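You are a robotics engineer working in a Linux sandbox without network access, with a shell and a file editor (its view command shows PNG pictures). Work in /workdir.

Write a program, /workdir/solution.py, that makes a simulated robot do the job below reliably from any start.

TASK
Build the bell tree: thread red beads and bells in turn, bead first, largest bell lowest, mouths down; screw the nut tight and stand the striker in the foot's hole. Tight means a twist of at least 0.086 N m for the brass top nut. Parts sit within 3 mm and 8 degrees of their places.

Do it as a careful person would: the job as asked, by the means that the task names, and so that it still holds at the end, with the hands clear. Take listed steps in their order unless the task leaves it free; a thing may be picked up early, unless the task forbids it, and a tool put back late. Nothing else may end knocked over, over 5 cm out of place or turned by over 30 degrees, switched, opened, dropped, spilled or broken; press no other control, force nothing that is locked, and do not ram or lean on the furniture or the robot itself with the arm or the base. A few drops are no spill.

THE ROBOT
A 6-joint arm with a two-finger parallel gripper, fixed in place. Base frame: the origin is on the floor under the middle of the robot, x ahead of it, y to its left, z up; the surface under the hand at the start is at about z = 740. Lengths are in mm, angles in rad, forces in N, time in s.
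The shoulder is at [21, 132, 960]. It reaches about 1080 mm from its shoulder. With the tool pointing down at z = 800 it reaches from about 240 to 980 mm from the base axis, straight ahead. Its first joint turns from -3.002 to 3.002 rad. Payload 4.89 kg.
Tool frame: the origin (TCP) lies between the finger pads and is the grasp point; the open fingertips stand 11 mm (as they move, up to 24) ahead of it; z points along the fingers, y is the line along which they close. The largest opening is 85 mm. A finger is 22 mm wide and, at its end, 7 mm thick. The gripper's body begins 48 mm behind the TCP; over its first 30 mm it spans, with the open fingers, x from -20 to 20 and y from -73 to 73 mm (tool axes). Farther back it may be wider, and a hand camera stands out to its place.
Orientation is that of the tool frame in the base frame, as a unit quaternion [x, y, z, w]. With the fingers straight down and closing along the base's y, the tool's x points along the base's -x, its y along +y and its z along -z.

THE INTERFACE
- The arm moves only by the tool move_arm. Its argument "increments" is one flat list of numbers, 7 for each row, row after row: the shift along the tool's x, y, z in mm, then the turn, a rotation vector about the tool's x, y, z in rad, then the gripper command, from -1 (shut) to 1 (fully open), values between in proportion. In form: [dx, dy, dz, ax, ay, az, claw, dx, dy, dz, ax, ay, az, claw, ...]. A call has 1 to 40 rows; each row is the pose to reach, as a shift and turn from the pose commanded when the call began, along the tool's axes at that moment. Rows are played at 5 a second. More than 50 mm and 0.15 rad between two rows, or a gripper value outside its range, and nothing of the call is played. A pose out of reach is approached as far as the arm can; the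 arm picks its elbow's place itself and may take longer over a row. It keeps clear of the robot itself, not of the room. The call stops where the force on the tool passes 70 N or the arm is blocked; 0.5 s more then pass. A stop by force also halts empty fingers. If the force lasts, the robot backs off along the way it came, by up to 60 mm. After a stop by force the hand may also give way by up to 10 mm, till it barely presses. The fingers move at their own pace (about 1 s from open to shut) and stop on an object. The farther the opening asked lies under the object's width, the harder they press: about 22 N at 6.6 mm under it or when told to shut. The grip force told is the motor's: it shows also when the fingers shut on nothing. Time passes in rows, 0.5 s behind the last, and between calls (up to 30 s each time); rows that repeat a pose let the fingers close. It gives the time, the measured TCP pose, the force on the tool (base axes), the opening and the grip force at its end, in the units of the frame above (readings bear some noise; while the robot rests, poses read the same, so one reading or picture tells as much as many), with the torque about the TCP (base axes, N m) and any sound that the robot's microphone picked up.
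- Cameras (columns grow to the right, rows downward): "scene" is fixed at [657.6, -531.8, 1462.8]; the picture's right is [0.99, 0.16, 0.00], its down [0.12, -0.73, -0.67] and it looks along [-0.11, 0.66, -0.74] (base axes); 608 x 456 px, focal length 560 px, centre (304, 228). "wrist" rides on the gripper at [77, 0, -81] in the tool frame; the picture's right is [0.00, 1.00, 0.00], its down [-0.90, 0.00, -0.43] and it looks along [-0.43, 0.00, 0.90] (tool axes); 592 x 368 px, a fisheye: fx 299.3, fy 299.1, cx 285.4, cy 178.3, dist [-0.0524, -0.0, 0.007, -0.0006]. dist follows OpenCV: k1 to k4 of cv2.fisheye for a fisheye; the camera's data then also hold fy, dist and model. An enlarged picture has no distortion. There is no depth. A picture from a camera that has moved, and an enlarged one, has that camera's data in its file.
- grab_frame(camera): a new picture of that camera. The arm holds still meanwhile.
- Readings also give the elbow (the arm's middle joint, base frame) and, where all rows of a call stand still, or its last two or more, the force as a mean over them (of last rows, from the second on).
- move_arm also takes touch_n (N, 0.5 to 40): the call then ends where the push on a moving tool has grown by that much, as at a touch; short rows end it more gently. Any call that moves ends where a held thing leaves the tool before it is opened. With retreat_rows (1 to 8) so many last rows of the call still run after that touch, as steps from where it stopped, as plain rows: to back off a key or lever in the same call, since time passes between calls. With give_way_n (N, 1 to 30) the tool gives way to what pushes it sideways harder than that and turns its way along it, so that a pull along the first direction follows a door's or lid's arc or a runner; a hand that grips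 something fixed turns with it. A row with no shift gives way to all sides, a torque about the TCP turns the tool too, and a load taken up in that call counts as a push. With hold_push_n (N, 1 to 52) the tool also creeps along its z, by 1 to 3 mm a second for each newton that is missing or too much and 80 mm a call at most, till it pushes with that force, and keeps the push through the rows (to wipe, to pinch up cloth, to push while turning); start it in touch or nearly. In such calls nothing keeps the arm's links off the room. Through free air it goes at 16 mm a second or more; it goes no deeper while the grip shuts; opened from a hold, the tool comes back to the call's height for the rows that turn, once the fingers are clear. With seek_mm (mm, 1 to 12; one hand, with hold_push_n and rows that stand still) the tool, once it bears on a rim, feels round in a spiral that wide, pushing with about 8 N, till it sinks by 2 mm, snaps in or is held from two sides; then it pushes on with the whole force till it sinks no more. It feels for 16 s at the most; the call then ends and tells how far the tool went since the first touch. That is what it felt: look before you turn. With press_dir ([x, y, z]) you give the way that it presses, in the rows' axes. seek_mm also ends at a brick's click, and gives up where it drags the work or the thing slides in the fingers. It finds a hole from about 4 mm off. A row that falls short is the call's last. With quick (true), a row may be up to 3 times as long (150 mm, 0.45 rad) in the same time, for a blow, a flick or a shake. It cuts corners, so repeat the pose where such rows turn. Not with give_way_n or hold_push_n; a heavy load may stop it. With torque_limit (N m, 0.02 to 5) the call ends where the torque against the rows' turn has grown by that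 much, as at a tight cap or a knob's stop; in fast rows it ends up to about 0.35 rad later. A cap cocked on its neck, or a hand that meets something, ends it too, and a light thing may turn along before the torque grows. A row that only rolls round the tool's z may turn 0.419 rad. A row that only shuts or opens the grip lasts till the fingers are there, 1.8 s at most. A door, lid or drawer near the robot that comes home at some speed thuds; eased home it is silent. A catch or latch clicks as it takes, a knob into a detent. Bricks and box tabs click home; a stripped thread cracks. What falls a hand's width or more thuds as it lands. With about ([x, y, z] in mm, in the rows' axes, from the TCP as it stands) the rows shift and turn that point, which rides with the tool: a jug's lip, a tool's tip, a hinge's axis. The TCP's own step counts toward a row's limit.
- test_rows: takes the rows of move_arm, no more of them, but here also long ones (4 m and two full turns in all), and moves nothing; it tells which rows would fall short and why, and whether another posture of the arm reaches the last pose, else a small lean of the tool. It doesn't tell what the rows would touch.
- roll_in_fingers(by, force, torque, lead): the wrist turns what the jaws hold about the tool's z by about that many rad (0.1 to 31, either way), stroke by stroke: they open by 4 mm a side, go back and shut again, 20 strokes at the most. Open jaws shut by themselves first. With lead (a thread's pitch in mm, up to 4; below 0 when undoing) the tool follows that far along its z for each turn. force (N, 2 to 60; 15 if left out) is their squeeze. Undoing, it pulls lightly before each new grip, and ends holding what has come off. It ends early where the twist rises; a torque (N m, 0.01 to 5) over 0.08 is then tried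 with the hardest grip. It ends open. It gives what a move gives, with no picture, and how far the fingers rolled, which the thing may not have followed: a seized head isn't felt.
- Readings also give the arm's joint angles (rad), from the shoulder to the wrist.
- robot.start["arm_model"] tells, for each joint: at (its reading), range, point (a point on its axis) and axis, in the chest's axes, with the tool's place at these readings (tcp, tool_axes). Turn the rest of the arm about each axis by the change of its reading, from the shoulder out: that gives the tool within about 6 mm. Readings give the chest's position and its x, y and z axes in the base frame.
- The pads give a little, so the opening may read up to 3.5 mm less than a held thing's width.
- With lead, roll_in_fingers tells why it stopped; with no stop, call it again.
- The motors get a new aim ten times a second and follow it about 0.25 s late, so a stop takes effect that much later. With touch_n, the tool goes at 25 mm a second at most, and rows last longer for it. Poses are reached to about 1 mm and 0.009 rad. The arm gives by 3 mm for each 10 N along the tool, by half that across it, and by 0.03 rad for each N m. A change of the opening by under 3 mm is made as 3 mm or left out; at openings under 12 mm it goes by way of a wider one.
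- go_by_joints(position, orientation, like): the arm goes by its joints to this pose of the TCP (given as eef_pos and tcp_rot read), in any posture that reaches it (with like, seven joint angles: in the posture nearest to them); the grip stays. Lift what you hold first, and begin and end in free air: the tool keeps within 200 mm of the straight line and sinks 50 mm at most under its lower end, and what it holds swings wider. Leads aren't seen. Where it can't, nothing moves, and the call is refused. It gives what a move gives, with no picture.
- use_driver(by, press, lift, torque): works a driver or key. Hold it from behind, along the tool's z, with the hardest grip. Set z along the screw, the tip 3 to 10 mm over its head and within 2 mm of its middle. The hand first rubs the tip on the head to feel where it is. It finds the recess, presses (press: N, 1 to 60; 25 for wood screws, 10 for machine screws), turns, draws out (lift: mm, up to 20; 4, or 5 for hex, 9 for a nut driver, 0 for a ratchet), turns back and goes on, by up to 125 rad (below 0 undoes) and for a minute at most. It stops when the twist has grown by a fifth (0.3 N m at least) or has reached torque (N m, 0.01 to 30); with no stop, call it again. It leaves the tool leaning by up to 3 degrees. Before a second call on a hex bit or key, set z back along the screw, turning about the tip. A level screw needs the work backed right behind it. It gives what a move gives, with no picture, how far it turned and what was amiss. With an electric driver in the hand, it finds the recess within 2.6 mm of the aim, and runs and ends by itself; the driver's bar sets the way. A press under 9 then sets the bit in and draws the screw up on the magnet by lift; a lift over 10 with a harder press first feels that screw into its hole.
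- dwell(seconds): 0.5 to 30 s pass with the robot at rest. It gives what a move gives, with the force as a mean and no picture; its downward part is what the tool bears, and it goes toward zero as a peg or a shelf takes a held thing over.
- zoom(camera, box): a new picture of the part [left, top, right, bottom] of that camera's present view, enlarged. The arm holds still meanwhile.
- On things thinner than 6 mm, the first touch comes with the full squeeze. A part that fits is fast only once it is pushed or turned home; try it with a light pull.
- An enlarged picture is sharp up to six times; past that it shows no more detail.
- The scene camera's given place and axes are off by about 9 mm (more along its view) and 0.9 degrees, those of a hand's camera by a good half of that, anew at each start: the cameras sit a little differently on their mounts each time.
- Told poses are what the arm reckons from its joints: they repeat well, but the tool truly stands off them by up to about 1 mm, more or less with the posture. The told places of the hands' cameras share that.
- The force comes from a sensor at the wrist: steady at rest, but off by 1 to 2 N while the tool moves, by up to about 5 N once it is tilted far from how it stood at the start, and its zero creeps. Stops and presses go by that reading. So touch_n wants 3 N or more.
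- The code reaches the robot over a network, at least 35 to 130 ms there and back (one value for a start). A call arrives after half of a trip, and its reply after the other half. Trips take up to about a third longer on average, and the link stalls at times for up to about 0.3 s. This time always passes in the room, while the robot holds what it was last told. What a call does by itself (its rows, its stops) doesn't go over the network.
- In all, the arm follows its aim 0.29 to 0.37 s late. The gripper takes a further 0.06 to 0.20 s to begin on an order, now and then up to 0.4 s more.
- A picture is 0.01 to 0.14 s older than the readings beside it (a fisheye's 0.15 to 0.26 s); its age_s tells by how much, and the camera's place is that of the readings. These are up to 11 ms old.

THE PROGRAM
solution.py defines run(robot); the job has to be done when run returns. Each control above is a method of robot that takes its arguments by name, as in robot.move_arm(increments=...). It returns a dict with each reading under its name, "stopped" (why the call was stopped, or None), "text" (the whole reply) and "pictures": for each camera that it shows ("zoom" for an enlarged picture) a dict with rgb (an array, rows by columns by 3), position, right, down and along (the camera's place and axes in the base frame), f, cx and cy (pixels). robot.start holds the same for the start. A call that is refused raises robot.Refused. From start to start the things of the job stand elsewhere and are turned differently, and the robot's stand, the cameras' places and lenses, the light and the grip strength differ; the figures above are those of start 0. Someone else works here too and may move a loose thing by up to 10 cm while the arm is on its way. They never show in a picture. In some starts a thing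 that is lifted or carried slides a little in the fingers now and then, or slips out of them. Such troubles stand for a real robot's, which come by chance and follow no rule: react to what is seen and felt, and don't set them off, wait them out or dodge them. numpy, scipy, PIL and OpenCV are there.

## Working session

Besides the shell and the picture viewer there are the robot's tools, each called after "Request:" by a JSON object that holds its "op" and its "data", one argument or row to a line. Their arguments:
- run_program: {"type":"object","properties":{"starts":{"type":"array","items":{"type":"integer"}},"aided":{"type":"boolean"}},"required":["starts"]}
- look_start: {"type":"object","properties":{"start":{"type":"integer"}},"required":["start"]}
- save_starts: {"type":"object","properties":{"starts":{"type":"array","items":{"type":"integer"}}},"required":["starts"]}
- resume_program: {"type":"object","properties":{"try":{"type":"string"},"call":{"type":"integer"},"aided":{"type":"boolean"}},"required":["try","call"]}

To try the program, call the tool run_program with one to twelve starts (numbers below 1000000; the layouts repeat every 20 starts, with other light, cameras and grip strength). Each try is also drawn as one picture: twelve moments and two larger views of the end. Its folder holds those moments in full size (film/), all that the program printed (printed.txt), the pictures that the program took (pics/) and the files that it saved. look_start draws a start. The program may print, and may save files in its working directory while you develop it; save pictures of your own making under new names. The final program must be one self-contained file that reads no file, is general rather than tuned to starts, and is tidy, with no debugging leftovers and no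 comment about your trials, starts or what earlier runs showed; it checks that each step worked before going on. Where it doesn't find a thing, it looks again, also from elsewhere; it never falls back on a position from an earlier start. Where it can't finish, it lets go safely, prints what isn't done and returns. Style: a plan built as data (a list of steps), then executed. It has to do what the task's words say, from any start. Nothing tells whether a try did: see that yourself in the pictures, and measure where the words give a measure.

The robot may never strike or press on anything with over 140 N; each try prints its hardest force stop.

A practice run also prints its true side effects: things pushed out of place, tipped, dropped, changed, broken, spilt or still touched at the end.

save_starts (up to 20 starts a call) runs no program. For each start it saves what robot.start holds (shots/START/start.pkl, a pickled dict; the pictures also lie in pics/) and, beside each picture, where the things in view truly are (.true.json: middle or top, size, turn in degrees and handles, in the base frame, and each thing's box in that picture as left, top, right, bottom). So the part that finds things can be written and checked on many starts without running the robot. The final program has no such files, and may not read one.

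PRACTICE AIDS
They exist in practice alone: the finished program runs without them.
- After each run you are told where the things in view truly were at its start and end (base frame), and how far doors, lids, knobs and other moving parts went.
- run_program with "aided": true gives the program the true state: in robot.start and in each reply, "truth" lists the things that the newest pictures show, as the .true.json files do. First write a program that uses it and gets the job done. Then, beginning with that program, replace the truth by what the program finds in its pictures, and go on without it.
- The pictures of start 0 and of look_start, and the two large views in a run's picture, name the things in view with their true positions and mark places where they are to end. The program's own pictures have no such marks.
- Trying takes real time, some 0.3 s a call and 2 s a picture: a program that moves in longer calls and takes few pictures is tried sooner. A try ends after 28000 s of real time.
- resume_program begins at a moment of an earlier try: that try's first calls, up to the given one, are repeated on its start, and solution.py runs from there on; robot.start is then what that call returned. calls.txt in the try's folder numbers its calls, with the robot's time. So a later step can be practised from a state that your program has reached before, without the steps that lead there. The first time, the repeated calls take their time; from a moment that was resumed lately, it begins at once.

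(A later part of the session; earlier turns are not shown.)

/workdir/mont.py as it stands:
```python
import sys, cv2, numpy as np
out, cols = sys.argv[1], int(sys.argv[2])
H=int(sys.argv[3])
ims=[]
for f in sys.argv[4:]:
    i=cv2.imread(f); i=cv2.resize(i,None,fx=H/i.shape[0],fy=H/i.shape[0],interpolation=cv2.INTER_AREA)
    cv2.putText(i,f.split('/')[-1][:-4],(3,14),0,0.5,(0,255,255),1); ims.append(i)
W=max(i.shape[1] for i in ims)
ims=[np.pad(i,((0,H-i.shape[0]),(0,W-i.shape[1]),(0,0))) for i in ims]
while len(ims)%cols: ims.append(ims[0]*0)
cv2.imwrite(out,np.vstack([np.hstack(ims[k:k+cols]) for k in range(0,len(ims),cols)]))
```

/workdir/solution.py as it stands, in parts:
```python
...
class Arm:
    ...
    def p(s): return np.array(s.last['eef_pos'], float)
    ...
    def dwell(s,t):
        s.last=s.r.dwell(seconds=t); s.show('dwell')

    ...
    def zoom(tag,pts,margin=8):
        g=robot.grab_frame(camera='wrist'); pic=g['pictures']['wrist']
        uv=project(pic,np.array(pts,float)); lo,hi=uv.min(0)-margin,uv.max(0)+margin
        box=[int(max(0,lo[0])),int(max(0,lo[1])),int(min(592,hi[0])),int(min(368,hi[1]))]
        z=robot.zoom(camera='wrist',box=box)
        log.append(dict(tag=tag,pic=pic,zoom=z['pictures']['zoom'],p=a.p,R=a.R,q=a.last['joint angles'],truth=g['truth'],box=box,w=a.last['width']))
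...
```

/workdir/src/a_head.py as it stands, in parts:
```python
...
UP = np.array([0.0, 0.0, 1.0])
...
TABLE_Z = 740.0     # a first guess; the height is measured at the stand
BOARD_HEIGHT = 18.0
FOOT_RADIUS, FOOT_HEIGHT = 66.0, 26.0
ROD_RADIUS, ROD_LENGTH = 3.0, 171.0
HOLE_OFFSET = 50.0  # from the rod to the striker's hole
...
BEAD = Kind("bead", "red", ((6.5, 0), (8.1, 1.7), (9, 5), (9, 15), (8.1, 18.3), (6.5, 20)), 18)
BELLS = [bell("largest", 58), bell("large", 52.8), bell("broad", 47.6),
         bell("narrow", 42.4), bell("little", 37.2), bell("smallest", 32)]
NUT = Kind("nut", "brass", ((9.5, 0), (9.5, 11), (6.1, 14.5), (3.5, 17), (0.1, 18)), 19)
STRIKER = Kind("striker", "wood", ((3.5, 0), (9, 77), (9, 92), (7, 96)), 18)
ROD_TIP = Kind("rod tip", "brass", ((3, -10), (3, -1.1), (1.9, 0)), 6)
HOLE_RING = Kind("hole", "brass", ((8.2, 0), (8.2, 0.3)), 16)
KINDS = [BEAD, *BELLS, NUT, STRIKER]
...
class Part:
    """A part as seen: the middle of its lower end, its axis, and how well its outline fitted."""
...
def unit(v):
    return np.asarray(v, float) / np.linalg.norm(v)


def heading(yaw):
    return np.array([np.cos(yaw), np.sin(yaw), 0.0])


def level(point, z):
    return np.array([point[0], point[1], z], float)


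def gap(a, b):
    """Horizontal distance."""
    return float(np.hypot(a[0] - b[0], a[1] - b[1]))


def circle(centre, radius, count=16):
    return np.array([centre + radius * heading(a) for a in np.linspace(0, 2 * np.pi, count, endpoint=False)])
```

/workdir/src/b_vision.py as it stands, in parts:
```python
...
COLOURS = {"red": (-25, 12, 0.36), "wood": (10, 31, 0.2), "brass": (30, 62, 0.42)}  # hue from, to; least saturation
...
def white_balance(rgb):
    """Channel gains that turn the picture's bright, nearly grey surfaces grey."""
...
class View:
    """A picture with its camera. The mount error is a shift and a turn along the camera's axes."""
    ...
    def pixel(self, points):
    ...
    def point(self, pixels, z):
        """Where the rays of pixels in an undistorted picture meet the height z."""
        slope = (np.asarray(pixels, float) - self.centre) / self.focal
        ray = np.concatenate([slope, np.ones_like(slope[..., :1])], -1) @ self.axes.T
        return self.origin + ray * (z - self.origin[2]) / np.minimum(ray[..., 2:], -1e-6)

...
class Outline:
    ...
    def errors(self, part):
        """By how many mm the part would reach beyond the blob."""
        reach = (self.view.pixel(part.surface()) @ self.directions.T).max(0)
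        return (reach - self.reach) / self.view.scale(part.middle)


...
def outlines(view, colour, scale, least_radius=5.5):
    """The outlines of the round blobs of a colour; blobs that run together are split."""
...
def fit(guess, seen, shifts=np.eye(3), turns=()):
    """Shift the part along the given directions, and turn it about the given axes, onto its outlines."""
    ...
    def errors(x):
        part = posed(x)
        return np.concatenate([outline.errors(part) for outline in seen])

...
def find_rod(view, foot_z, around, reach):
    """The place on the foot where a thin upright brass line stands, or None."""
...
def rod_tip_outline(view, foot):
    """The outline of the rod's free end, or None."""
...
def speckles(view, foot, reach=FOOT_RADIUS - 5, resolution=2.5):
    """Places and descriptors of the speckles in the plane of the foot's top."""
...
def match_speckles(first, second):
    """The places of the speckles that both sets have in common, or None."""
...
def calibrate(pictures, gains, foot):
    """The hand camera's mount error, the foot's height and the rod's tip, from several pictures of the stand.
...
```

```bash
cd /workdir; cat > src/c_arm.py <<'E'

# ---------------------------------------------------------------- the arm

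FULL_OPENING = 85.0
PALM = 48.0  # from the TCP back to the gripper's body


class Trouble(Exception):
    """A step didn't work."""


def attitude(yaw, lean=0.0):
    """The tool's axes, fingers down, facing along yaw with the camera behind; lean tips the wrist backward."""
    return (Rotation.from_euler("z", yaw) * Rotation.from_quat([0, 1, 0, 0]) * Rotation.from_euler("y", -lean)).as_matrix()


def finger_reach(width):
    """How far the fingertips stand ahead of the TCP; they swing on 57 mm links."""
    return 11 + 57 * (np.sqrt(1 - (width / 114 - 0.108) ** 2) - 0.771)


class Arm:
    """Moves the tool in base coordinates, and takes pictures with the hand camera."""

    def __init__(self, robot):
        self.robot, self.reading = robot, robot.start
        self.opening = robot.start["width"]
        self.adopt_measured()
        picture = robot.start["pictures"]["wrist"]
        self.lens = dict(picture, position=self.axes.T @ (picture["position"] - self.position),
                         **{key: self.axes.T @ picture[key] for key in ("right", "down", "along")})
        self.gains = white_balance(picture["rgb"])
        self.mount_error = np.zeros(6)

    @property
    def position(self):
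        return np.array(self.reading["eef_pos"], float)

    @property
    def axes(self):
        return Rotation.from_quat(self.reading["tcp_rot"]).as_matrix()

    @property
    def width(self):
        return self.reading["width"]

    def adopt_measured(self):
        """Take the measured pose as the commanded one."""
        self.aim, self.aim_axes = self.position, self.axes
        joints = self.reading["joint angles"]
        yaw = np.arctan2(-self.axes[0, 1], self.axes[1, 1])
        self.yaw = yaw + 2 * np.pi * np.round((joints[0] - joints[-1] - yaw) / (2 * np.pi))
        self.lean = np.arctan2(self.axes[:, 2] @ heading(yaw), -self.axes[2, 2])
        self.goal = self.position

    def move(self, position=None, yaw=None, lean=None, opening=None, step=40.0, pause=0, **options):
        """Go straight to a pose in rows of at most step mm. Returns why the move was stopped, or None."""
        goal = self.goal if position is None else np.asarray(position, float)
        yaw, lean = self.yaw if yaw is None else yaw, self.lean if lean is None else lean
        self.opening = self.opening if opening is None else float(np.clip(opening, 0, FULL_OPENING))
        count = int(max(1, np.ceil(np.linalg.norm(goal - self.aim) / step),
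                        np.ceil(np.hypot(yaw - self.yaw, lean - self.lean) / 0.12)))
        shares = [*np.arange(1, count + 1) / count, *[1.0] * pause]
        start = np.array([*self.aim, self.yaw, self.lean])
        poses = [start + share * (np.array([*goal, yaw, lean]) - start) for share in shares]
        for first in range(0, len(poses), 40):
            stopped = self.play(poses[first:first + 40], options)
            if stopped:
                return stopped
        return None

    def play(self, poses, options):
        rows = []
        for pose in poses:
            turn = Rotation.from_matrix(self.aim_axes.T @ attitude(*pose[3:])).as_rotvec()
            rows += [*(self.aim_axes.T @ (pose[:3] - self.aim)), *turn, 2 * self.opening / FULL_OPENING - 1]
        self.reading = self.robot.move_arm(increments=[float(x) for x in rows], **options)
        stopped, start, end = self.reading["stopped"], self.aim, poses[-1][:3]
        if stopped and "row's line" in stopped and np.linalg.norm(end - start) > 1:
            along = unit(end - start)
            self.goal = self.aim = start + along * ((self.position - start) @ along)
        elif stopped or "hold_push_n" in options:
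            self.adopt_measured()
        else:
            self.goal = self.aim = end
            self.yaw, self.lean = poses[-1][3:]
            self.aim_axes = attitude(self.yaw, self.lean)
            if not options and np.linalg.norm(end - start) > 10:
                # In free air, what is left of the error is made up for in the next moves.
                error = self.position - end
                self.aim = end + error * (0.3 if np.linalg.norm(error) < 1.5 else 0.8)
                twist = Rotation.from_matrix(self.axes @ self.aim_axes.T).as_rotvec()
                self.aim_axes = Rotation.from_rotvec(0.3 * twist).as_matrix() @ self.aim_axes
        return stopped

    def go(self, position=None, **how):
        """A move through free air."""
        stopped = self.move(position, **how)
        if stopped:
            raise Trouble(f"a move was {stopped}")
        if np.linalg.norm(self.position - self.goal) > 8:
            self.adopt_measured()
            raise Trouble("a pose was out of reach")

    def lower(self, z, step=3.0, force=4.0):
        """Go straight down to z, or until the tool touches. Returns whether it was stopped."""
        return bool(self.move(level(self.goal, z), step=step, touch_n=force))

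    def grip(self, opening):
        self.move(opening=opening, pause=2)

    def wait(self, seconds):
        self.reading = self.robot.dwell(seconds=seconds)

    def to_tool(self, part):
        return Part(part.kind, (part.base - self.position) @ self.axes, part.axis @ self.axes, part.misfit)

    def from_tool(self, part):
        return Part(part.kind, self.position + self.axes @ part.base, self.axes @ part.axis, part.misfit)

    def look(self, points):
        """An enlarged picture of the hand camera that takes in these points."""
        lens = View(self.lens, mount_error=self.mount_error)
        pixels = lens.pixel((np.asarray(points) - self.position) @ self.axes)
        side = float(np.clip(np.ptp(pixels, axis=0).max() + 8, 70, lens.size.min()))
        corner = np.clip((pixels.min(0) + pixels.max(0) - side) / 2, 0, lens.size - side)
        box = [int(v) for v in (*corner, *(corner + side))]
        return View(self.robot.zoom(camera="wrist", box=box)["pictures"]["zoom"], self.gains, self.mount_error)

E
cat > src/d_job.py <<'E'

# ---------------------------------------------------------------- the job

STACK_PITCH = 26.8  # what a bead and a bell add to the stack
NUT_TORQUE = 0.13


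def around(part, margin):
    """Points that enclose a part with a margin."""
    return np.vstack([circle(end, part.kind.radius + margin) for end in (part.base, part.base + part.axis * part.kind.height)])


class Job:
    def __init__(self, robot):
        self.robot, self.arm = robot, Arm(robot)
        self.foot = level([0, 0], TABLE_Z + FOOT_HEIGHT)  # where the rod stands on the foot
        self.facing = 0.0
        self.parts = []      # the loose parts as last seen
        self.stack = []      # what is on the rod
        self.held = None     # the part in the fingers, in tool coordinates

    @property
    def tip(self):
        return self.foot + ROD_LENGTH * UP

    @property
    def table_z(self):
        return self.foot[2] - FOOT_HEIGHT

    @property
    def travel_z(self):
        return self.tip[2] + 48

    def travel(self, position, yaw=None, lean=0.0, opening=None, z=None):
        """Go up, across and down to a pose."""
        arm = self.arm
        z = max(self.travel_z, position[2]) if z is None else z
        if arm.goal[2] < z - 5:
            arm.go(level(arm.goal, z))
        arm.go(level(position, z), yaw=self.facing if yaw is None else yaw, lean=lean, opening=opening)
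        if position[2] < z - 0.5:
            arm.go(position)

    # -- the stand

    def scene(self):
        picture = self.robot.grab_frame(camera="scene")["pictures"]["scene"]
        return View(picture, white_balance(picture["rgb"]))

    def find_stand(self):
        arm = self.arm
        hint = find_rod(self.scene(), self.foot[2], [300, 0], 950)
        hints = [] if hint is None else [hint]
        hints += [650 * heading(a) for a in (0, 0.5, -0.5, 1.0, -1.0, 1.5, -1.5)]
        for hint in hints:
            self.facing = np.arctan2(hint[1], hint[0])
            self.travel(level(hint - 30 * heading(self.facing), self.tip[2] + 110), opening=FULL_OPENING)
            foot = find_rod(arm.look(circle(level(hint, self.foot[2]), 200)), self.foot[2], hint, 220)
            if foot is not None:
                self.foot, self.facing = foot, np.arctan2(foot[1], foot[0])
                return
        raise Trouble("the stand isn't seen")

    def look_at_stand(self):
        return self.arm.look([*circle(self.foot, FOOT_RADIUS + 4), *circle(self.tip, 10)])

    def calibrate_camera(self):
        arm, ahead, left = self.arm, heading(self.facing), heading(self.facing + np.pi / 2)
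        stations = [(0, 0, 50, 0), (0, 0, 50, 1.6), (0, 0, 50, 0.8), (0, 0, 50, -0.8), (0, 0, 50, -1.6),
                    (20, 0, 120, 0), (-30, 50, 45, 0), (-30, -50, 45, 0), (-85, 0, -50, 0)]
        pictures = []
        for forward, sideways, height, turn in stations:
            place = self.tip + forward * ahead + sideways * left + height * UP
            self.travel(place, yaw=self.facing + turn, z=max(place[2], self.travel_z))
            arm.wait(0.5)
            pictures.append(self.look_at_stand().picture)
        result = calibrate(pictures, arm.gains, self.foot)
        if result is None or result[2] > 1.0:
            raise Trouble("the pictures of the stand disagree")
        arm.mount_error, self.foot[2] = result[:2]
        self.sight_rod()
        # One finger's end touches the rod's tip: that ties the camera's heights to the fingertips.
        reach = finger_reach(0)
        self.travel(self.tip + 3.5 * left + (reach + 20) * UP, opening=0)
        arm.grip(0)
        if not arm.lower(self.tip[2] + reach - 15, step=1.0, force=3.0):
            raise Trouble("the rod's tip wasn't felt")
        rise = arm.position[2] - reach - self.tip[2]
        self.foot[2] += rise
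        arm.mount_error = arm.mount_error + np.r_[View(pictures[0]).axes.T @ (rise * UP), 0, 0, 0]
        self.sight_rod()
        self.go_to_station()
        arm.wait(0.5)
        self.marks = speckles(self.look_at_stand(), self.foot)
        self.marked_foot = self.foot.copy()
        DBG('calib', arm.mount_error, result[2], 'rise', rise, 'foot', self.foot)

    def sight_rod(self):
        arm = self.arm
        self.travel(level(self.foot, self.travel_z), opening=60)
        arm.wait(0.5)
        view = self.look_at_stand()
        foot = find_rod(view, self.foot[2], self.foot, 40)
        outline = None if foot is None else rod_tip_outline(arm.look(circle(foot + ROD_LENGTH * UP, 16)), foot)
        if outline is None:
            raise Trouble("the rod's tip isn't seen")
        tip = fit(Part(ROD_TIP, foot + ROD_LENGTH * UP), [outline], np.eye(3)[:2])
        DBG('tip', tip.base, tip.misfit)
        self.foot = level(tip.base, self.foot[2])

    def go_to_station(self, lean=0.0):
        """The place from which the stand and a held part are both in plain view."""
        self.travel(level(self.foot + 30 * heading(self.facing), self.travel_z), lean=lean)

    def track_stand(self):
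        view = self.look_at_stand()
        match = match_speckles(self.marks, speckles(view, self.foot))
        if match is None:
            raise Trouble("the stand isn't where it was")
        motion = cv2.estimateAffinePartial2D(match[0][:, :2].copy(), match[1][:, :2].copy())[0]
        foot = level(motion @ [*self.marked_foot[:2], 1], self.foot[2])
        DBG('track', foot - self.foot, len(match[0]))
        self.foot = self.foot + (foot - self.foot) * (1 if gap(foot, self.foot) > 0.7 else 0.3)
        return view

    # -- loose parts

    def recognise(self, view, z):
        """The upright parts in a picture, taken to stand at the height z."""
        parts = []
        scale = view.scale(view.point(view.size / 2, z))
        for colour in COLOURS:
            for outline in outlines(view, colour, scale):
                fits = []
                for kind in KINDS:
                    if kind.colour == colour:
                        sunk = 15 if kind is STRIKER else 0
                        middle = view.point(outline.middle, z - sunk + kind.height * (0.6 if sunk else 0.5))
                        guess = Part(kind, level(middle, z - sunk))
                        fits.append((np.abs(outline.errors(guess)).mean(), guess))
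                best = fit(min(fits, key=lambda f: f[0])[1], [outline], np.eye(3)[:2])
                if best.misfit < (3.5 if best.kind is STRIKER else 1.5) and gap(best.base, self.foot) > FOOT_RADIUS:
                    parts.append(best)
        return parts

    def survey_at(self, spot, reach=170):
        z = self.table_z + BOARD_HEIGHT
        self.travel(level(spot + 30 * heading(self.facing), self.travel_z + 30), opening=FULL_OPENING)
        view = self.arm.look(circle(level(spot, z), reach))
        seen = [part for part in self.recognise(view, z) if gap(part.base, spot) < reach]
        self.parts = [part for part in self.parts if gap(part.base, spot) >= reach
                      and all(gap(part.base, other.base) > 15 for other in seen)] + seen
        DBG('survey', spot, [(p.kind.name, p.base.round().tolist(), round(p.misfit, 2)) for p in seen])

    def survey(self):
        for side in (1, -1):
            self.survey_at(self.foot + 215 * heading(self.facing + side * np.pi / 2))

    def locate(self, kind):
        arm = self.arm
        for attempt in range(4):
            known = [part for part in self.parts if part.kind is kind]
            if not known:
                self.survey()
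                continue
            part = min(known, key=lambda p: gap(p.base, self.foot))
            top = part.base[2] + kind.height
            seen = []
            for height, margin in ((120, 60), (55, 25), (55, 25)):
                place = level(part.base, top + height)
                if seen:
                    arm.go(place, pause=2)
                else:
                    self.travel(place, opening=kind.grip_width + 26)
                view = arm.look(around(part, margin))
                near = outlines(view, kind.colour, view.scale(part.middle))
                if not near:
                    break
                outline = min(near, key=lambda o: np.linalg.norm(o.middle - view.pixel(part.middle)))
                single = fit(part, [outline], np.eye(3)[:2])
                DBG('  look', kind.name, single.base, single.misfit)
                if single.misfit > 1 or (seen and gap(single.base, part.base) > 1.5):
                    break
                seen.append(outline)
                part = single
            else:
                DBG('  free', fit(part, seen).base, fit(part, seen).misfit)
                return part
            self.survey_at(part.base)
        raise Trouble(f"no {kind.name} is found")

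    def pick(self, kind):
        arm = self.arm
        part = self.locate(kind)
        yaw, lean, tips = self.facing, 0.0, part.base + 2.2 * UP
        if kind is STRIKER:
            yaw, lean, tips = self.hole_yaw, 0.3, part.base + 78 * UP
            arm.go(level(part.base, part.base[2] + 150), yaw=yaw, lean=lean)
        axes = attitude(yaw, lean)
        place = tips - axes[:, 2] * (finger_reach(kind.grip_width) - (8 if lean else 0)) + (7.6 * UP if lean else 0)
        arm.go(place + 24 * UP, opening=kind.grip_width + 20)
        if arm.lower(place[2], step=5, force=5):
            raise Trouble("the fingers met something")
        arm.grip(0)
        DBG('  width', arm.width)
        if abs(arm.width - kind.grip_width) > 2.5:
            arm.grip(kind.grip_width + 20)
            raise Trouble("nothing in the fingers")
        self.parts = [p for p in self.parts if gap(p.base, part.base) > 15]
        self.held = arm.to_tool(part)
        self.held.base[1] = 0
        self.see_held()
        arm.go(arm.goal + 20 * UP, step=10)

    def see_held(self):
        arm = self.arm
        guess = arm.from_tool(self.held)
        view = arm.look(around(guess, 10))
        near = outlines(view, guess.kind.colour, view.scale(guess.middle))
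        if not near:
            raise Trouble("the part isn't seen in the fingers")
        outline = min(near, key=lambda o: np.linalg.norm(o.middle - view.pixel(guess.middle)))
        flat = fit(guess, [outline], arm.axes.T[:2])
        free = fit(flat, [outline], arm.axes.T, arm.axes.T[1])
        a, b = arm.to_tool(flat), arm.to_tool(free)
        DBG('  held', self.held.base, 'flat', a.base, a.misfit, 'free', b.base, b.axis[0], b.misfit)
        self.held = a

    def thread(self, kind):
        arm = self.arm
        self.pick(kind)
        self.go_to_station()
        arm.wait(0.5)
        self.track_stand()
        self.see_held()
        offset = attitude(self.facing) @ self.held.base
        arm.go(self.tip - offset + 5 * UP, step=15)
        pairs = len(self.stack) // 2
        seat = self.foot[2] + pairs * STACK_PITCH + (0 if kind is BEAD else STACK_PITCH - 20)
        lowest = max(self.tip[2] - PALM + 4, seat + 1.5 - offset[2])
        inside = self.tip[2] - offset[2] - (14 if kind is BEAD else 26)
        if arm.lower(max(inside, lowest), step=2.5, force=3):
            DBG('  TOUCH at', arm.position[2] + offset[2] - self.tip[2], arm.reading['contact_force'])
            arm.look(around(arm.from_tool(self.held), 10))
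            arm.move(pause=2, hold_push_n=5, seek_mm=3)
        if arm.lower(lowest, step=5, force=4):
            DBG('  TOUCH2 at', arm.position[2] + offset[2] - self.tip[2], arm.reading['contact_force'])
        arm.grip(kind.grip_width + 16)
        self.held = None
        self.stack.append(kind)
        self.go_to_station()
        self.track_stand()

    def screw_nut(self):
        arm = self.arm
        self.pick(NUT)
        self.go_to_station()
        arm.wait(0.5)
        self.track_stand()
        self.see_held()
        offset = attitude(self.facing) @ self.held.base
        arm.go(self.tip - offset + 5 * UP, step=15)
        arm.lower(self.tip[2] - offset[2] - 8, step=1.0, force=3)
        DBG('  nut touch', arm.position[2] + offset[2] - self.tip[2])
        for _ in range(6):
            arm.reading = self.robot.roll_in_fingers(by=31, force=15, torque=NUT_TORQUE, lead=1.0)
            DBG('  roll', arm.position[2] + offset[2] - self.tip[2], arm.reading['text'].split('\n')[-3:])
            if arm.reading["stopped"]:
                break
        arm.opening = arm.width
        arm.adopt_measured()
        self.held = None
        self.go_to_station()
        self.track_stand()

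    def find_hole(self):
        view = self.look_at_stand()
        best = None
        for outline in outlines(view, "brass", view.scale(self.foot)):
            place = view.point(outline.middle, self.foot[2])
            if abs(gap(place, self.foot) - HOLE_OFFSET) < 4:
                best = fit(Part(HOLE_RING, place), [outline], np.eye(3)[:2])
                DBG('hole', best.base, best.misfit, gap(best.base, self.foot))
        if best is None:
            raise Trouble("the hole isn't seen")
        self.hole = best.base
        toward = self.foot - self.hole
        self.hole_yaw = self.facing + (np.arctan2(toward[1], toward[0]) - self.facing + np.pi) % (2 * np.pi) - np.pi

    def stand_striker(self):
        arm = self.arm
        self.find_hole()
        self.pick(STRIKER)
        offset = attitude(arm.yaw, arm.lean) @ self.held.base
        arm.go(level(arm.goal, self.foot[2] + 25 - offset[2]))
        arm.go(self.hole - offset + 25 * UP - 50 * heading(arm.yaw))
        self.see_held()
        offset = attitude(arm.yaw, arm.lean) @ self.held.base
        arm.go(self.hole - offset + 6 * UP, step=15)
        arm.look([*around(arm.from_tool(self.held), 10)])
        arm.lower(self.hole[2] - offset[2] - 30, step=2, force=3)
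        DBG('  striker depth', arm.position[2] + offset[2] - self.hole[2])
        arm.grip(36)
        arm.go(arm.goal - 50 * arm.axes[:, 2], step=15)
        arm.look([*around(Part(STRIKER, self.hole - 20 * UP), 10)])
        arm.go(level(arm.goal - 30 * heading(arm.yaw), self.travel_z + 30))


def run(robot):
    job = Job(robot)
    plan = [("find the stand", job.find_stand, ()), ("calibrate the camera", job.calibrate_camera, ()),
            ("find the parts", job.survey, ())]
    for kind in BELLS:
        plan += [("thread a bead", job.thread, (BEAD,)), (f"thread the {kind.name}", job.thread, (kind,))]
    plan += [("screw the nut tight", job.screw_nut, ()), ("stand the striker in its hole", job.stand_striker, ())]
    for name, step, arguments in plan:
        DBG('=====', name)
        try:
            step(*arguments)
        except Trouble as trouble:
            print(f"Not done: {name} ({trouble}).")
            job.arm.wait(2)
            job.scene()
            return
    print("The bell tree is built.")
E
cat > src/z_dev.py <<'E'


# ---- development wrapper (not part of the final program)
import pickle as _pickle
np.set_printoptions(precision=2, suppress=True, linewidth=250)
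_log = open('dbg.txt', 'w')
_calls = []
def DBG(*a):
    print(*[round(float(x), 2) if isinstance(x, (float, np.floating)) else x for x in a], file=_log, flush=True)
class _Spy:
    def __init__(s, robot):
        s._r = robot; s.start = robot.start; s.Refused = robot.Refused; s.n = 0
        _calls.append(('start', {}, s._slim(robot.start)))
    def _slim(s, r):
        r = dict(r)
        r['pictures'] = {k: dict(p, rgb=cv2.imencode('.jpg', p['rgb'][..., ::-1], [cv2.IMWRITE_JPEG_QUALITY, 97, cv2.IMWRITE_JPEG_SAMPLING_FACTOR, cv2.IMWRITE_JPEG_SAMPLING_FACTOR_444])[1]) for k, p in r.get('pictures', {}).items()}
        return r
    def __getattr__(s, name):
        def call(**kw):
            r = getattr(s._r, name)(**kw); s.n += 1
            _calls.append((name, kw, s._slim(r)))
            if 'eef_pos' in r:
                extra = [x for x in r['text'].split('\n') if x.startswith(('heard', 'stopped', 'the tool went', 'fingers rolled', 'strokes'))]
                DBG(f'      #{s.n}', name[:5], r['t'], r['eef_pos'], 'F', r['contact_force'], 'Mz', r['moment'][2], 'w', r['width'], r['finger_force'], {k: v for k, v in kw.items() if k != 'increments'} or '', '!!' if extra else '', *extra)
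            else:
                DBG(f'      #{s.n}', name, *[(t['name'], t['centre'], t['tilt']) for t in r.get('truth', []) if t.get('tilt', 0) > 5])
            return r
        return call
_run = run
def run(robot):
    try:
        _run(_Spy(robot))
    finally:
        _pickle.dump(_calls, open('calls.pkl', 'wb'))
E
cat > mk.sh <<'E'
#!/bin/bash
cd /workdir; cat src/a_head.py src/b_vision.py src/c_arm.py src/d_job.py src/z_dev.py > solution.py; python3 -m py_compile solution.py
E
chmod +x mk.sh; ./mk.sh; df -h /workdir | tail -1
```

```text
/dev/vda        252G  1.7G   80G   2% /
```

Request:
{"op": "run_program", "data": {
  "starts": [1],
  "aided": true
}}

```text
start 1: the program crashed; ended at 3 s after 2 calls; force stops 0; side effects: none; picture: runs/008_start1/film.png
truly, at the start (base frame, mm): bell tree stand middle [571.0, 8.0, 838.0], turned -97.0 degrees; red spacer bead middle [598.0, -125.0, 768.0], turned -90.0 degrees; largest chime bell middle [589.0, 260.0, 768.0], turned -81.0 degrees; red spacer bead middle [598.0, -190.0, 768.0], turned -90.0 degrees; large chime bell middle [690.0, 184.0, 768.0], turned -81.0 degrees; red spacer bead middle [598.0, -255.0, 768.0], turned -90.0 degrees; broad chime bell middle [516.0, 157.0, 768.0], turned -81.0 degrees; red spacer bead middle [533.0, -125.0, 768.0], turned -90.0 degrees; narrow chime bell middle [676.0, 273.0, 768.0], turned -81.0 degrees; red spacer bead middle [533.0, -190.0, 768.0], turned -90.0 degrees; little chime bell middle [502.0, 246.0, 768.0], turned -81.0 degrees; red spacer bead middle [533.0, -255.0, 768.0], turned -90.0 degrees; smallest chime bell middle [603.0, 171.0, 768.0], turned -81.0 degrees; wooden striker middle [666.0, -235.0, 791.0], turned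 -90.0 degrees; brass top nut middle [666.0, -145.0, 767.0], turned -90.0 degrees; bead board middle [598.0, -190.0, 752.0], turned -90.0 degrees
truly, at the end (base frame, mm): bell tree stand middle [571.0, 8.0, 838.0], turned -97.0 degrees; red spacer bead middle [598.0, -125.0, 768.0], turned -90.0 degrees; largest chime bell middle [589.0, 260.0, 768.0], turned -81.0 degrees; red spacer bead middle [598.0, -190.0, 768.0], turned -90.0 degrees; large chime bell middle [690.0, 184.0, 768.0], turned -81.0 degrees; red spacer bead middle [598.0, -255.0, 768.0], turned -90.0 degrees; broad chime bell middle [516.0, 157.0, 768.0], turned -81.0 degrees; red spacer bead middle [533.0, -125.0, 768.0], turned -90.0 degrees; narrow chime bell middle [676.0, 273.0, 768.0], turned -81.0 degrees; red spacer bead middle [533.0, -190.0, 768.0], turned -90.0 degrees; little chime bell middle [502.0, 246.0, 768.0], turned -81.0 degrees; red spacer bead middle [533.0, -255.0, 768.0], turned -90.0 degrees; smallest chime bell middle [603.0, 171.0, 768.0], turned -81.0 degrees; wooden striker middle [666.0, -235.0, 791.0], turned -90.0 degrees; brass top nut middle [666.0, -145.0, 767.0], turned -90.0 degrees; bead board middle [598.0, -190.0, 752.0], turned -90.0 degrees
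Traceback (most recent call last):
  File "solution.py", line 817, in run
    _run(_Spy(robot))
    ~~~~^^^^^^^^^^^^^
  File "solution.py", line 779, in run
    step(*arguments)
    ~~~~^^^^^^^^^^^^
  File "solution.py", line 517, in find_stand
    self.travel(level(hint - 30 * heading(self.facing), self.tip[2] + 110), opening=FULL_OPENING)
    ~~~~~~~~~~~^^^^^^^^^^^^^^^^^^^^^^^^^^^^^^^^^^^^^^^^^^^^^^^^^^^^^^^^^^^^^^^^^^^^^^^^^^^^^^^^^^
  File "solution.py", line 499, in travel
    arm.go(level(arm.goal, z))
    ~~~~~~^^^^^^^^^^^^^^^^^^^^
  File "solution.py", line 429, in go
    stopped = self.move(position, **how)
  File "solution.py", line 398, in move
    stopped = self.play(poses[first:first + 40], options)
  File "solution.py", line 408, in play
    self.reading = self.robot.move_arm(increments=[float(x) for x in rows], **options)
                   ~~~~~~~~~~~~~~~~~~~^^^^^^^^^^^^^^^^^^^^^^^^^^^^^^^^^^^^^^^^^^^^^^^^
  File "solution.py", line 805, in call
    r = getattr(s._r, name)(**kw); s.n += 1
Refused: 1.0023529411764707 is not a number from -1 to 1
```

```bash
cd /workdir; sed -i 's/self.opening = robot.start\["width"\]/self.opening = min(robot.start["width"], FULL_OPENING)/' src/c_arm.py; ./mk.sh
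```

```text
(no output)
```

Request:
{"op": "run_program", "data": {
  "starts": [1],
  "aided": true
}}

```text
start 1: the program ran to its end; ended at 657 s after 400 calls; force stops 0; side effects: none; picture: runs/009_start1/film.png
truly, at the start (base frame, mm): bell tree stand middle [571.0, 8.0, 838.0], turned -97.0 degrees; red spacer bead middle [598.0, -125.0, 768.0], turned -90.0 degrees; largest chime bell middle [589.0, 260.0, 768.0], turned -81.0 degrees; red spacer bead middle [598.0, -190.0, 768.0], turned -90.0 degrees; large chime bell middle [690.0, 184.0, 768.0], turned -81.0 degrees; red spacer bead middle [598.0, -255.0, 768.0], turned -90.0 degrees; broad chime bell middle [516.0, 157.0, 768.0], turned -81.0 degrees; red spacer bead middle [533.0, -125.0, 768.0], turned -90.0 degrees; narrow chime bell middle [676.0, 273.0, 768.0], turned -81.0 degrees; red spacer bead middle [533.0, -190.0, 768.0], turned -90.0 degrees; little chime bell middle [502.0, 246.0, 768.0], turned -81.0 degrees; red spacer bead middle [533.0, -255.0, 768.0], turned -90.0 degrees; smallest chime bell middle [603.0, 171.0, 768.0], turned -81.0 degrees; wooden striker middle [666.0, -235.0, 791.0], turned -90.0 degrees; brass top nut middle [666.0, -145.0, 767.0], turned -90.0 degrees; bead board middle [598.0, -190.0, 752.0], turned -90.0 degrees
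truly, at the end (base frame, mm): bell tree stand middle [572.0, 7.0, 838.0], turned -97.0 degrees; largest chime bell middle [572.0, 8.0, 783.0], turned -80.0 degrees; large chime bell middle [572.0, 8.0, 810.0], turned -81.0 degrees; broad chime bell middle [572.0, 8.0, 837.0], turned -81.0 degrees; narrow chime bell middle [572.0, 7.0, 864.0], turned -83.0 degrees; little chime bell middle [572.0, 8.0, 891.0], turned -84.0 degrees; smallest chime bell middle [571.0, 8.0, 917.0], turned -85.0 degrees; wooden striker middle [565.0, -42.0, 794.0], turned -84.0 degrees; brass top nut middle [572.0, 7.0, 936.0], turned 60.0 degrees; bead board middle [598.0, -190.0, 752.0], turned -90.0 degrees; bell board middle [596.0, 215.0, 749.0], turned -81.0 degrees
The bell tree is built.
```

```bash
cd /workdir; grep -v '^      #[^!]*$' runs/009_start1/dbg.txt | cut -c1-220 | head -60
```

```text
===== find the stand
===== calibrate the camera
tip [571.59   8.15 932.67] 0.05
      #44 move_ 55.5 [571.6, 11.6, 960.8] F [0.0, 0.2, 0.0] Mz 0.0 w 0.0 25.4 {'touch_n': 3.0} !! stopped in row 19: the force on the tool changed by as much as was asked; the commanded pose now lies on the row's line, a
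tip [571.56   8.13 937.08] 0.04
calib [-0.76  5.37 -4.14 -0.   -0.    0.  ] 0.29 rise 4.41 foot [571.56   8.13 766.08]
===== find the parts
survey [567.77 223.09 766.08] [('largest bell', [589.0, 260.0, 758.0], 0.61), ('broad bell', [516.0, 158.0, 758.0], 0.48), ('large bell', [690.0, 185.0, 758.0], 0.77), ('little bell', [502.0, 247.0, 758.0], 0.49), ('narr
survey [ 575.35 -206.84  766.08] [('bead', [533.0, -126.0, 758.0], 0.23), ('bead', [533.0, -257.0, 758.0], 0.23), ('bead', [533.0, -191.0, 758.0], 0.4), ('bead', [598.0, -256.0, 758.0], 0.31), ('bead', [598.0, -191.0, 75
===== thread a bead
  look bead [ 598.79 -125.3   758.08] 0.11
  look bead [ 598.53 -124.68  758.08] 0.11
  look bead [ 598.74 -124.89  758.08] 0.11
  free [ 599.03 -124.93  757.29] 0.19
  width 18.0
  held [ 0.02  0.   26.52] flat [ 0.06 -1.21 26.52] 1.03 free [ 9.09 -0.8   5.9 ] 0.51 0.42
track [-0.04  0.14  0.  ] 1007
  held [ 0.06 -1.21 26.52] flat [ 0.25 -0.48 26.52] 0.77 free [ 7.25 -0.77 10.32] 0.42 0.35
track [-0.47  0.35  0.  ] 986
===== thread the largest bell
  look largest bell [588.82 260.03 758.08] 0.43
  look largest bell [589.03 259.77 758.08] 0.41
  look largest bell [588.98 259.74 758.08] 0.39
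  free [588.28 259.8  760.63] 0.15
  width 56.0
  held [ 0.6   0.   22.02] flat [ 0.43 -0.1  22.02] 1.46 free [ 2.27 -0.27 19.15] -0.06 1.09
track [0.23 0.17 0.  ] 971
  held [ 0.43 -0.1  22.02] flat [ 0.33 -0.34 22.02] 0.83 free [ 2.12 -0.43 18.99] -0.05 0.43
      #102 move_ 121.6 [572.1, 9.0, 892.9] F [0.4, -0.1, 0.3] Mz 0.01 w 73.3 0.0  !! heard: thud
track [ 0.49 -0.09  0.  ] 718
===== thread a bead
  look bead [ 533.32 -124.92  758.08] 0.13
  look bead [ 533.49 -125.    758.08] 0.1
  look bead [ 533.82 -124.97  758.08] 0.09
  free [ 533.28 -124.97  758.68] 0.16
  width 18.0
  held [ 0.18  0.   26.52] flat [ 0.52 -1.57 26.52] 1.19 free [10.08 -0.96  4.97] 0.51 0.49
track [0.16 0.11 0.  ] 719
  held [ 0.52 -1.57 26.52] flat [ 0.37 -0.54 26.52] 0.84 free [ 8.73 -0.72  6.73] 0.51 0.34
      #124 move_ 144.2 [572.5, 8.9, 953.1] F [1.0, -0.5, 0.2] Mz -0.01 w 18.0 31.8 {'touch_n': 3} !! stopped in row 8: the force on the tool changed by as much as was asked; the commanded pose now lies on the row's line,
  TOUCH at -10.5 [1.0, -0.5, 0.2]
      #126 move_ 160.5 [570.9, 8.7, 889.5] F [4.6, -0.5, -1.6] Mz 0.02 w 18.0 31.4 {'hold_push_n': 5, 'seek_mm': 3} !! the tool went since the first touch: [-1.6, -0.1, 0.7] stopped in row 3: it sank and bears again, or 
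track [0.73 0.05 0.  ] 719
===== thread the large bell
  look large bell [689.46 184.24 758.08] 0.49
  look large bell [689.76 184.24 758.08] 0.38
  look large bell [689.76 184.11 758.08] 0.39
  free [688.88 184.16 760.8 ] 0.14
  width 50.8
  held [-0.22  0.   22.82] flat [-0.11 -0.39 22.82] 0.75 free [ 2.7  -0.52 18.82] -0.1 0.38
track [-0.75 -0.19  0.  ] 707
  held [-0.11 -0.39 22.82] flat [-0.26 -0.37 22.82] 0.87 free [ 2.49 -0.45 18.64] -0.09 0.42
track [0.34 0.13 0.  ] 726
===== thread a bead
  look bead [ 598.8  -189.98  758.08] 0.11
  look bead [ 598.48 -189.96  758.08] 0.1
  look bead [ 598.46 -190.01  758.08] 0.1
  free [ 599.08 -189.97  756.92] 0.12
  width 18.0
  held [ 0.53  0.   26.02] flat [-0.18 -1.74 26.02] 1.42 free [10.71 -0.84  2.3 ] 0.51 0.57
```

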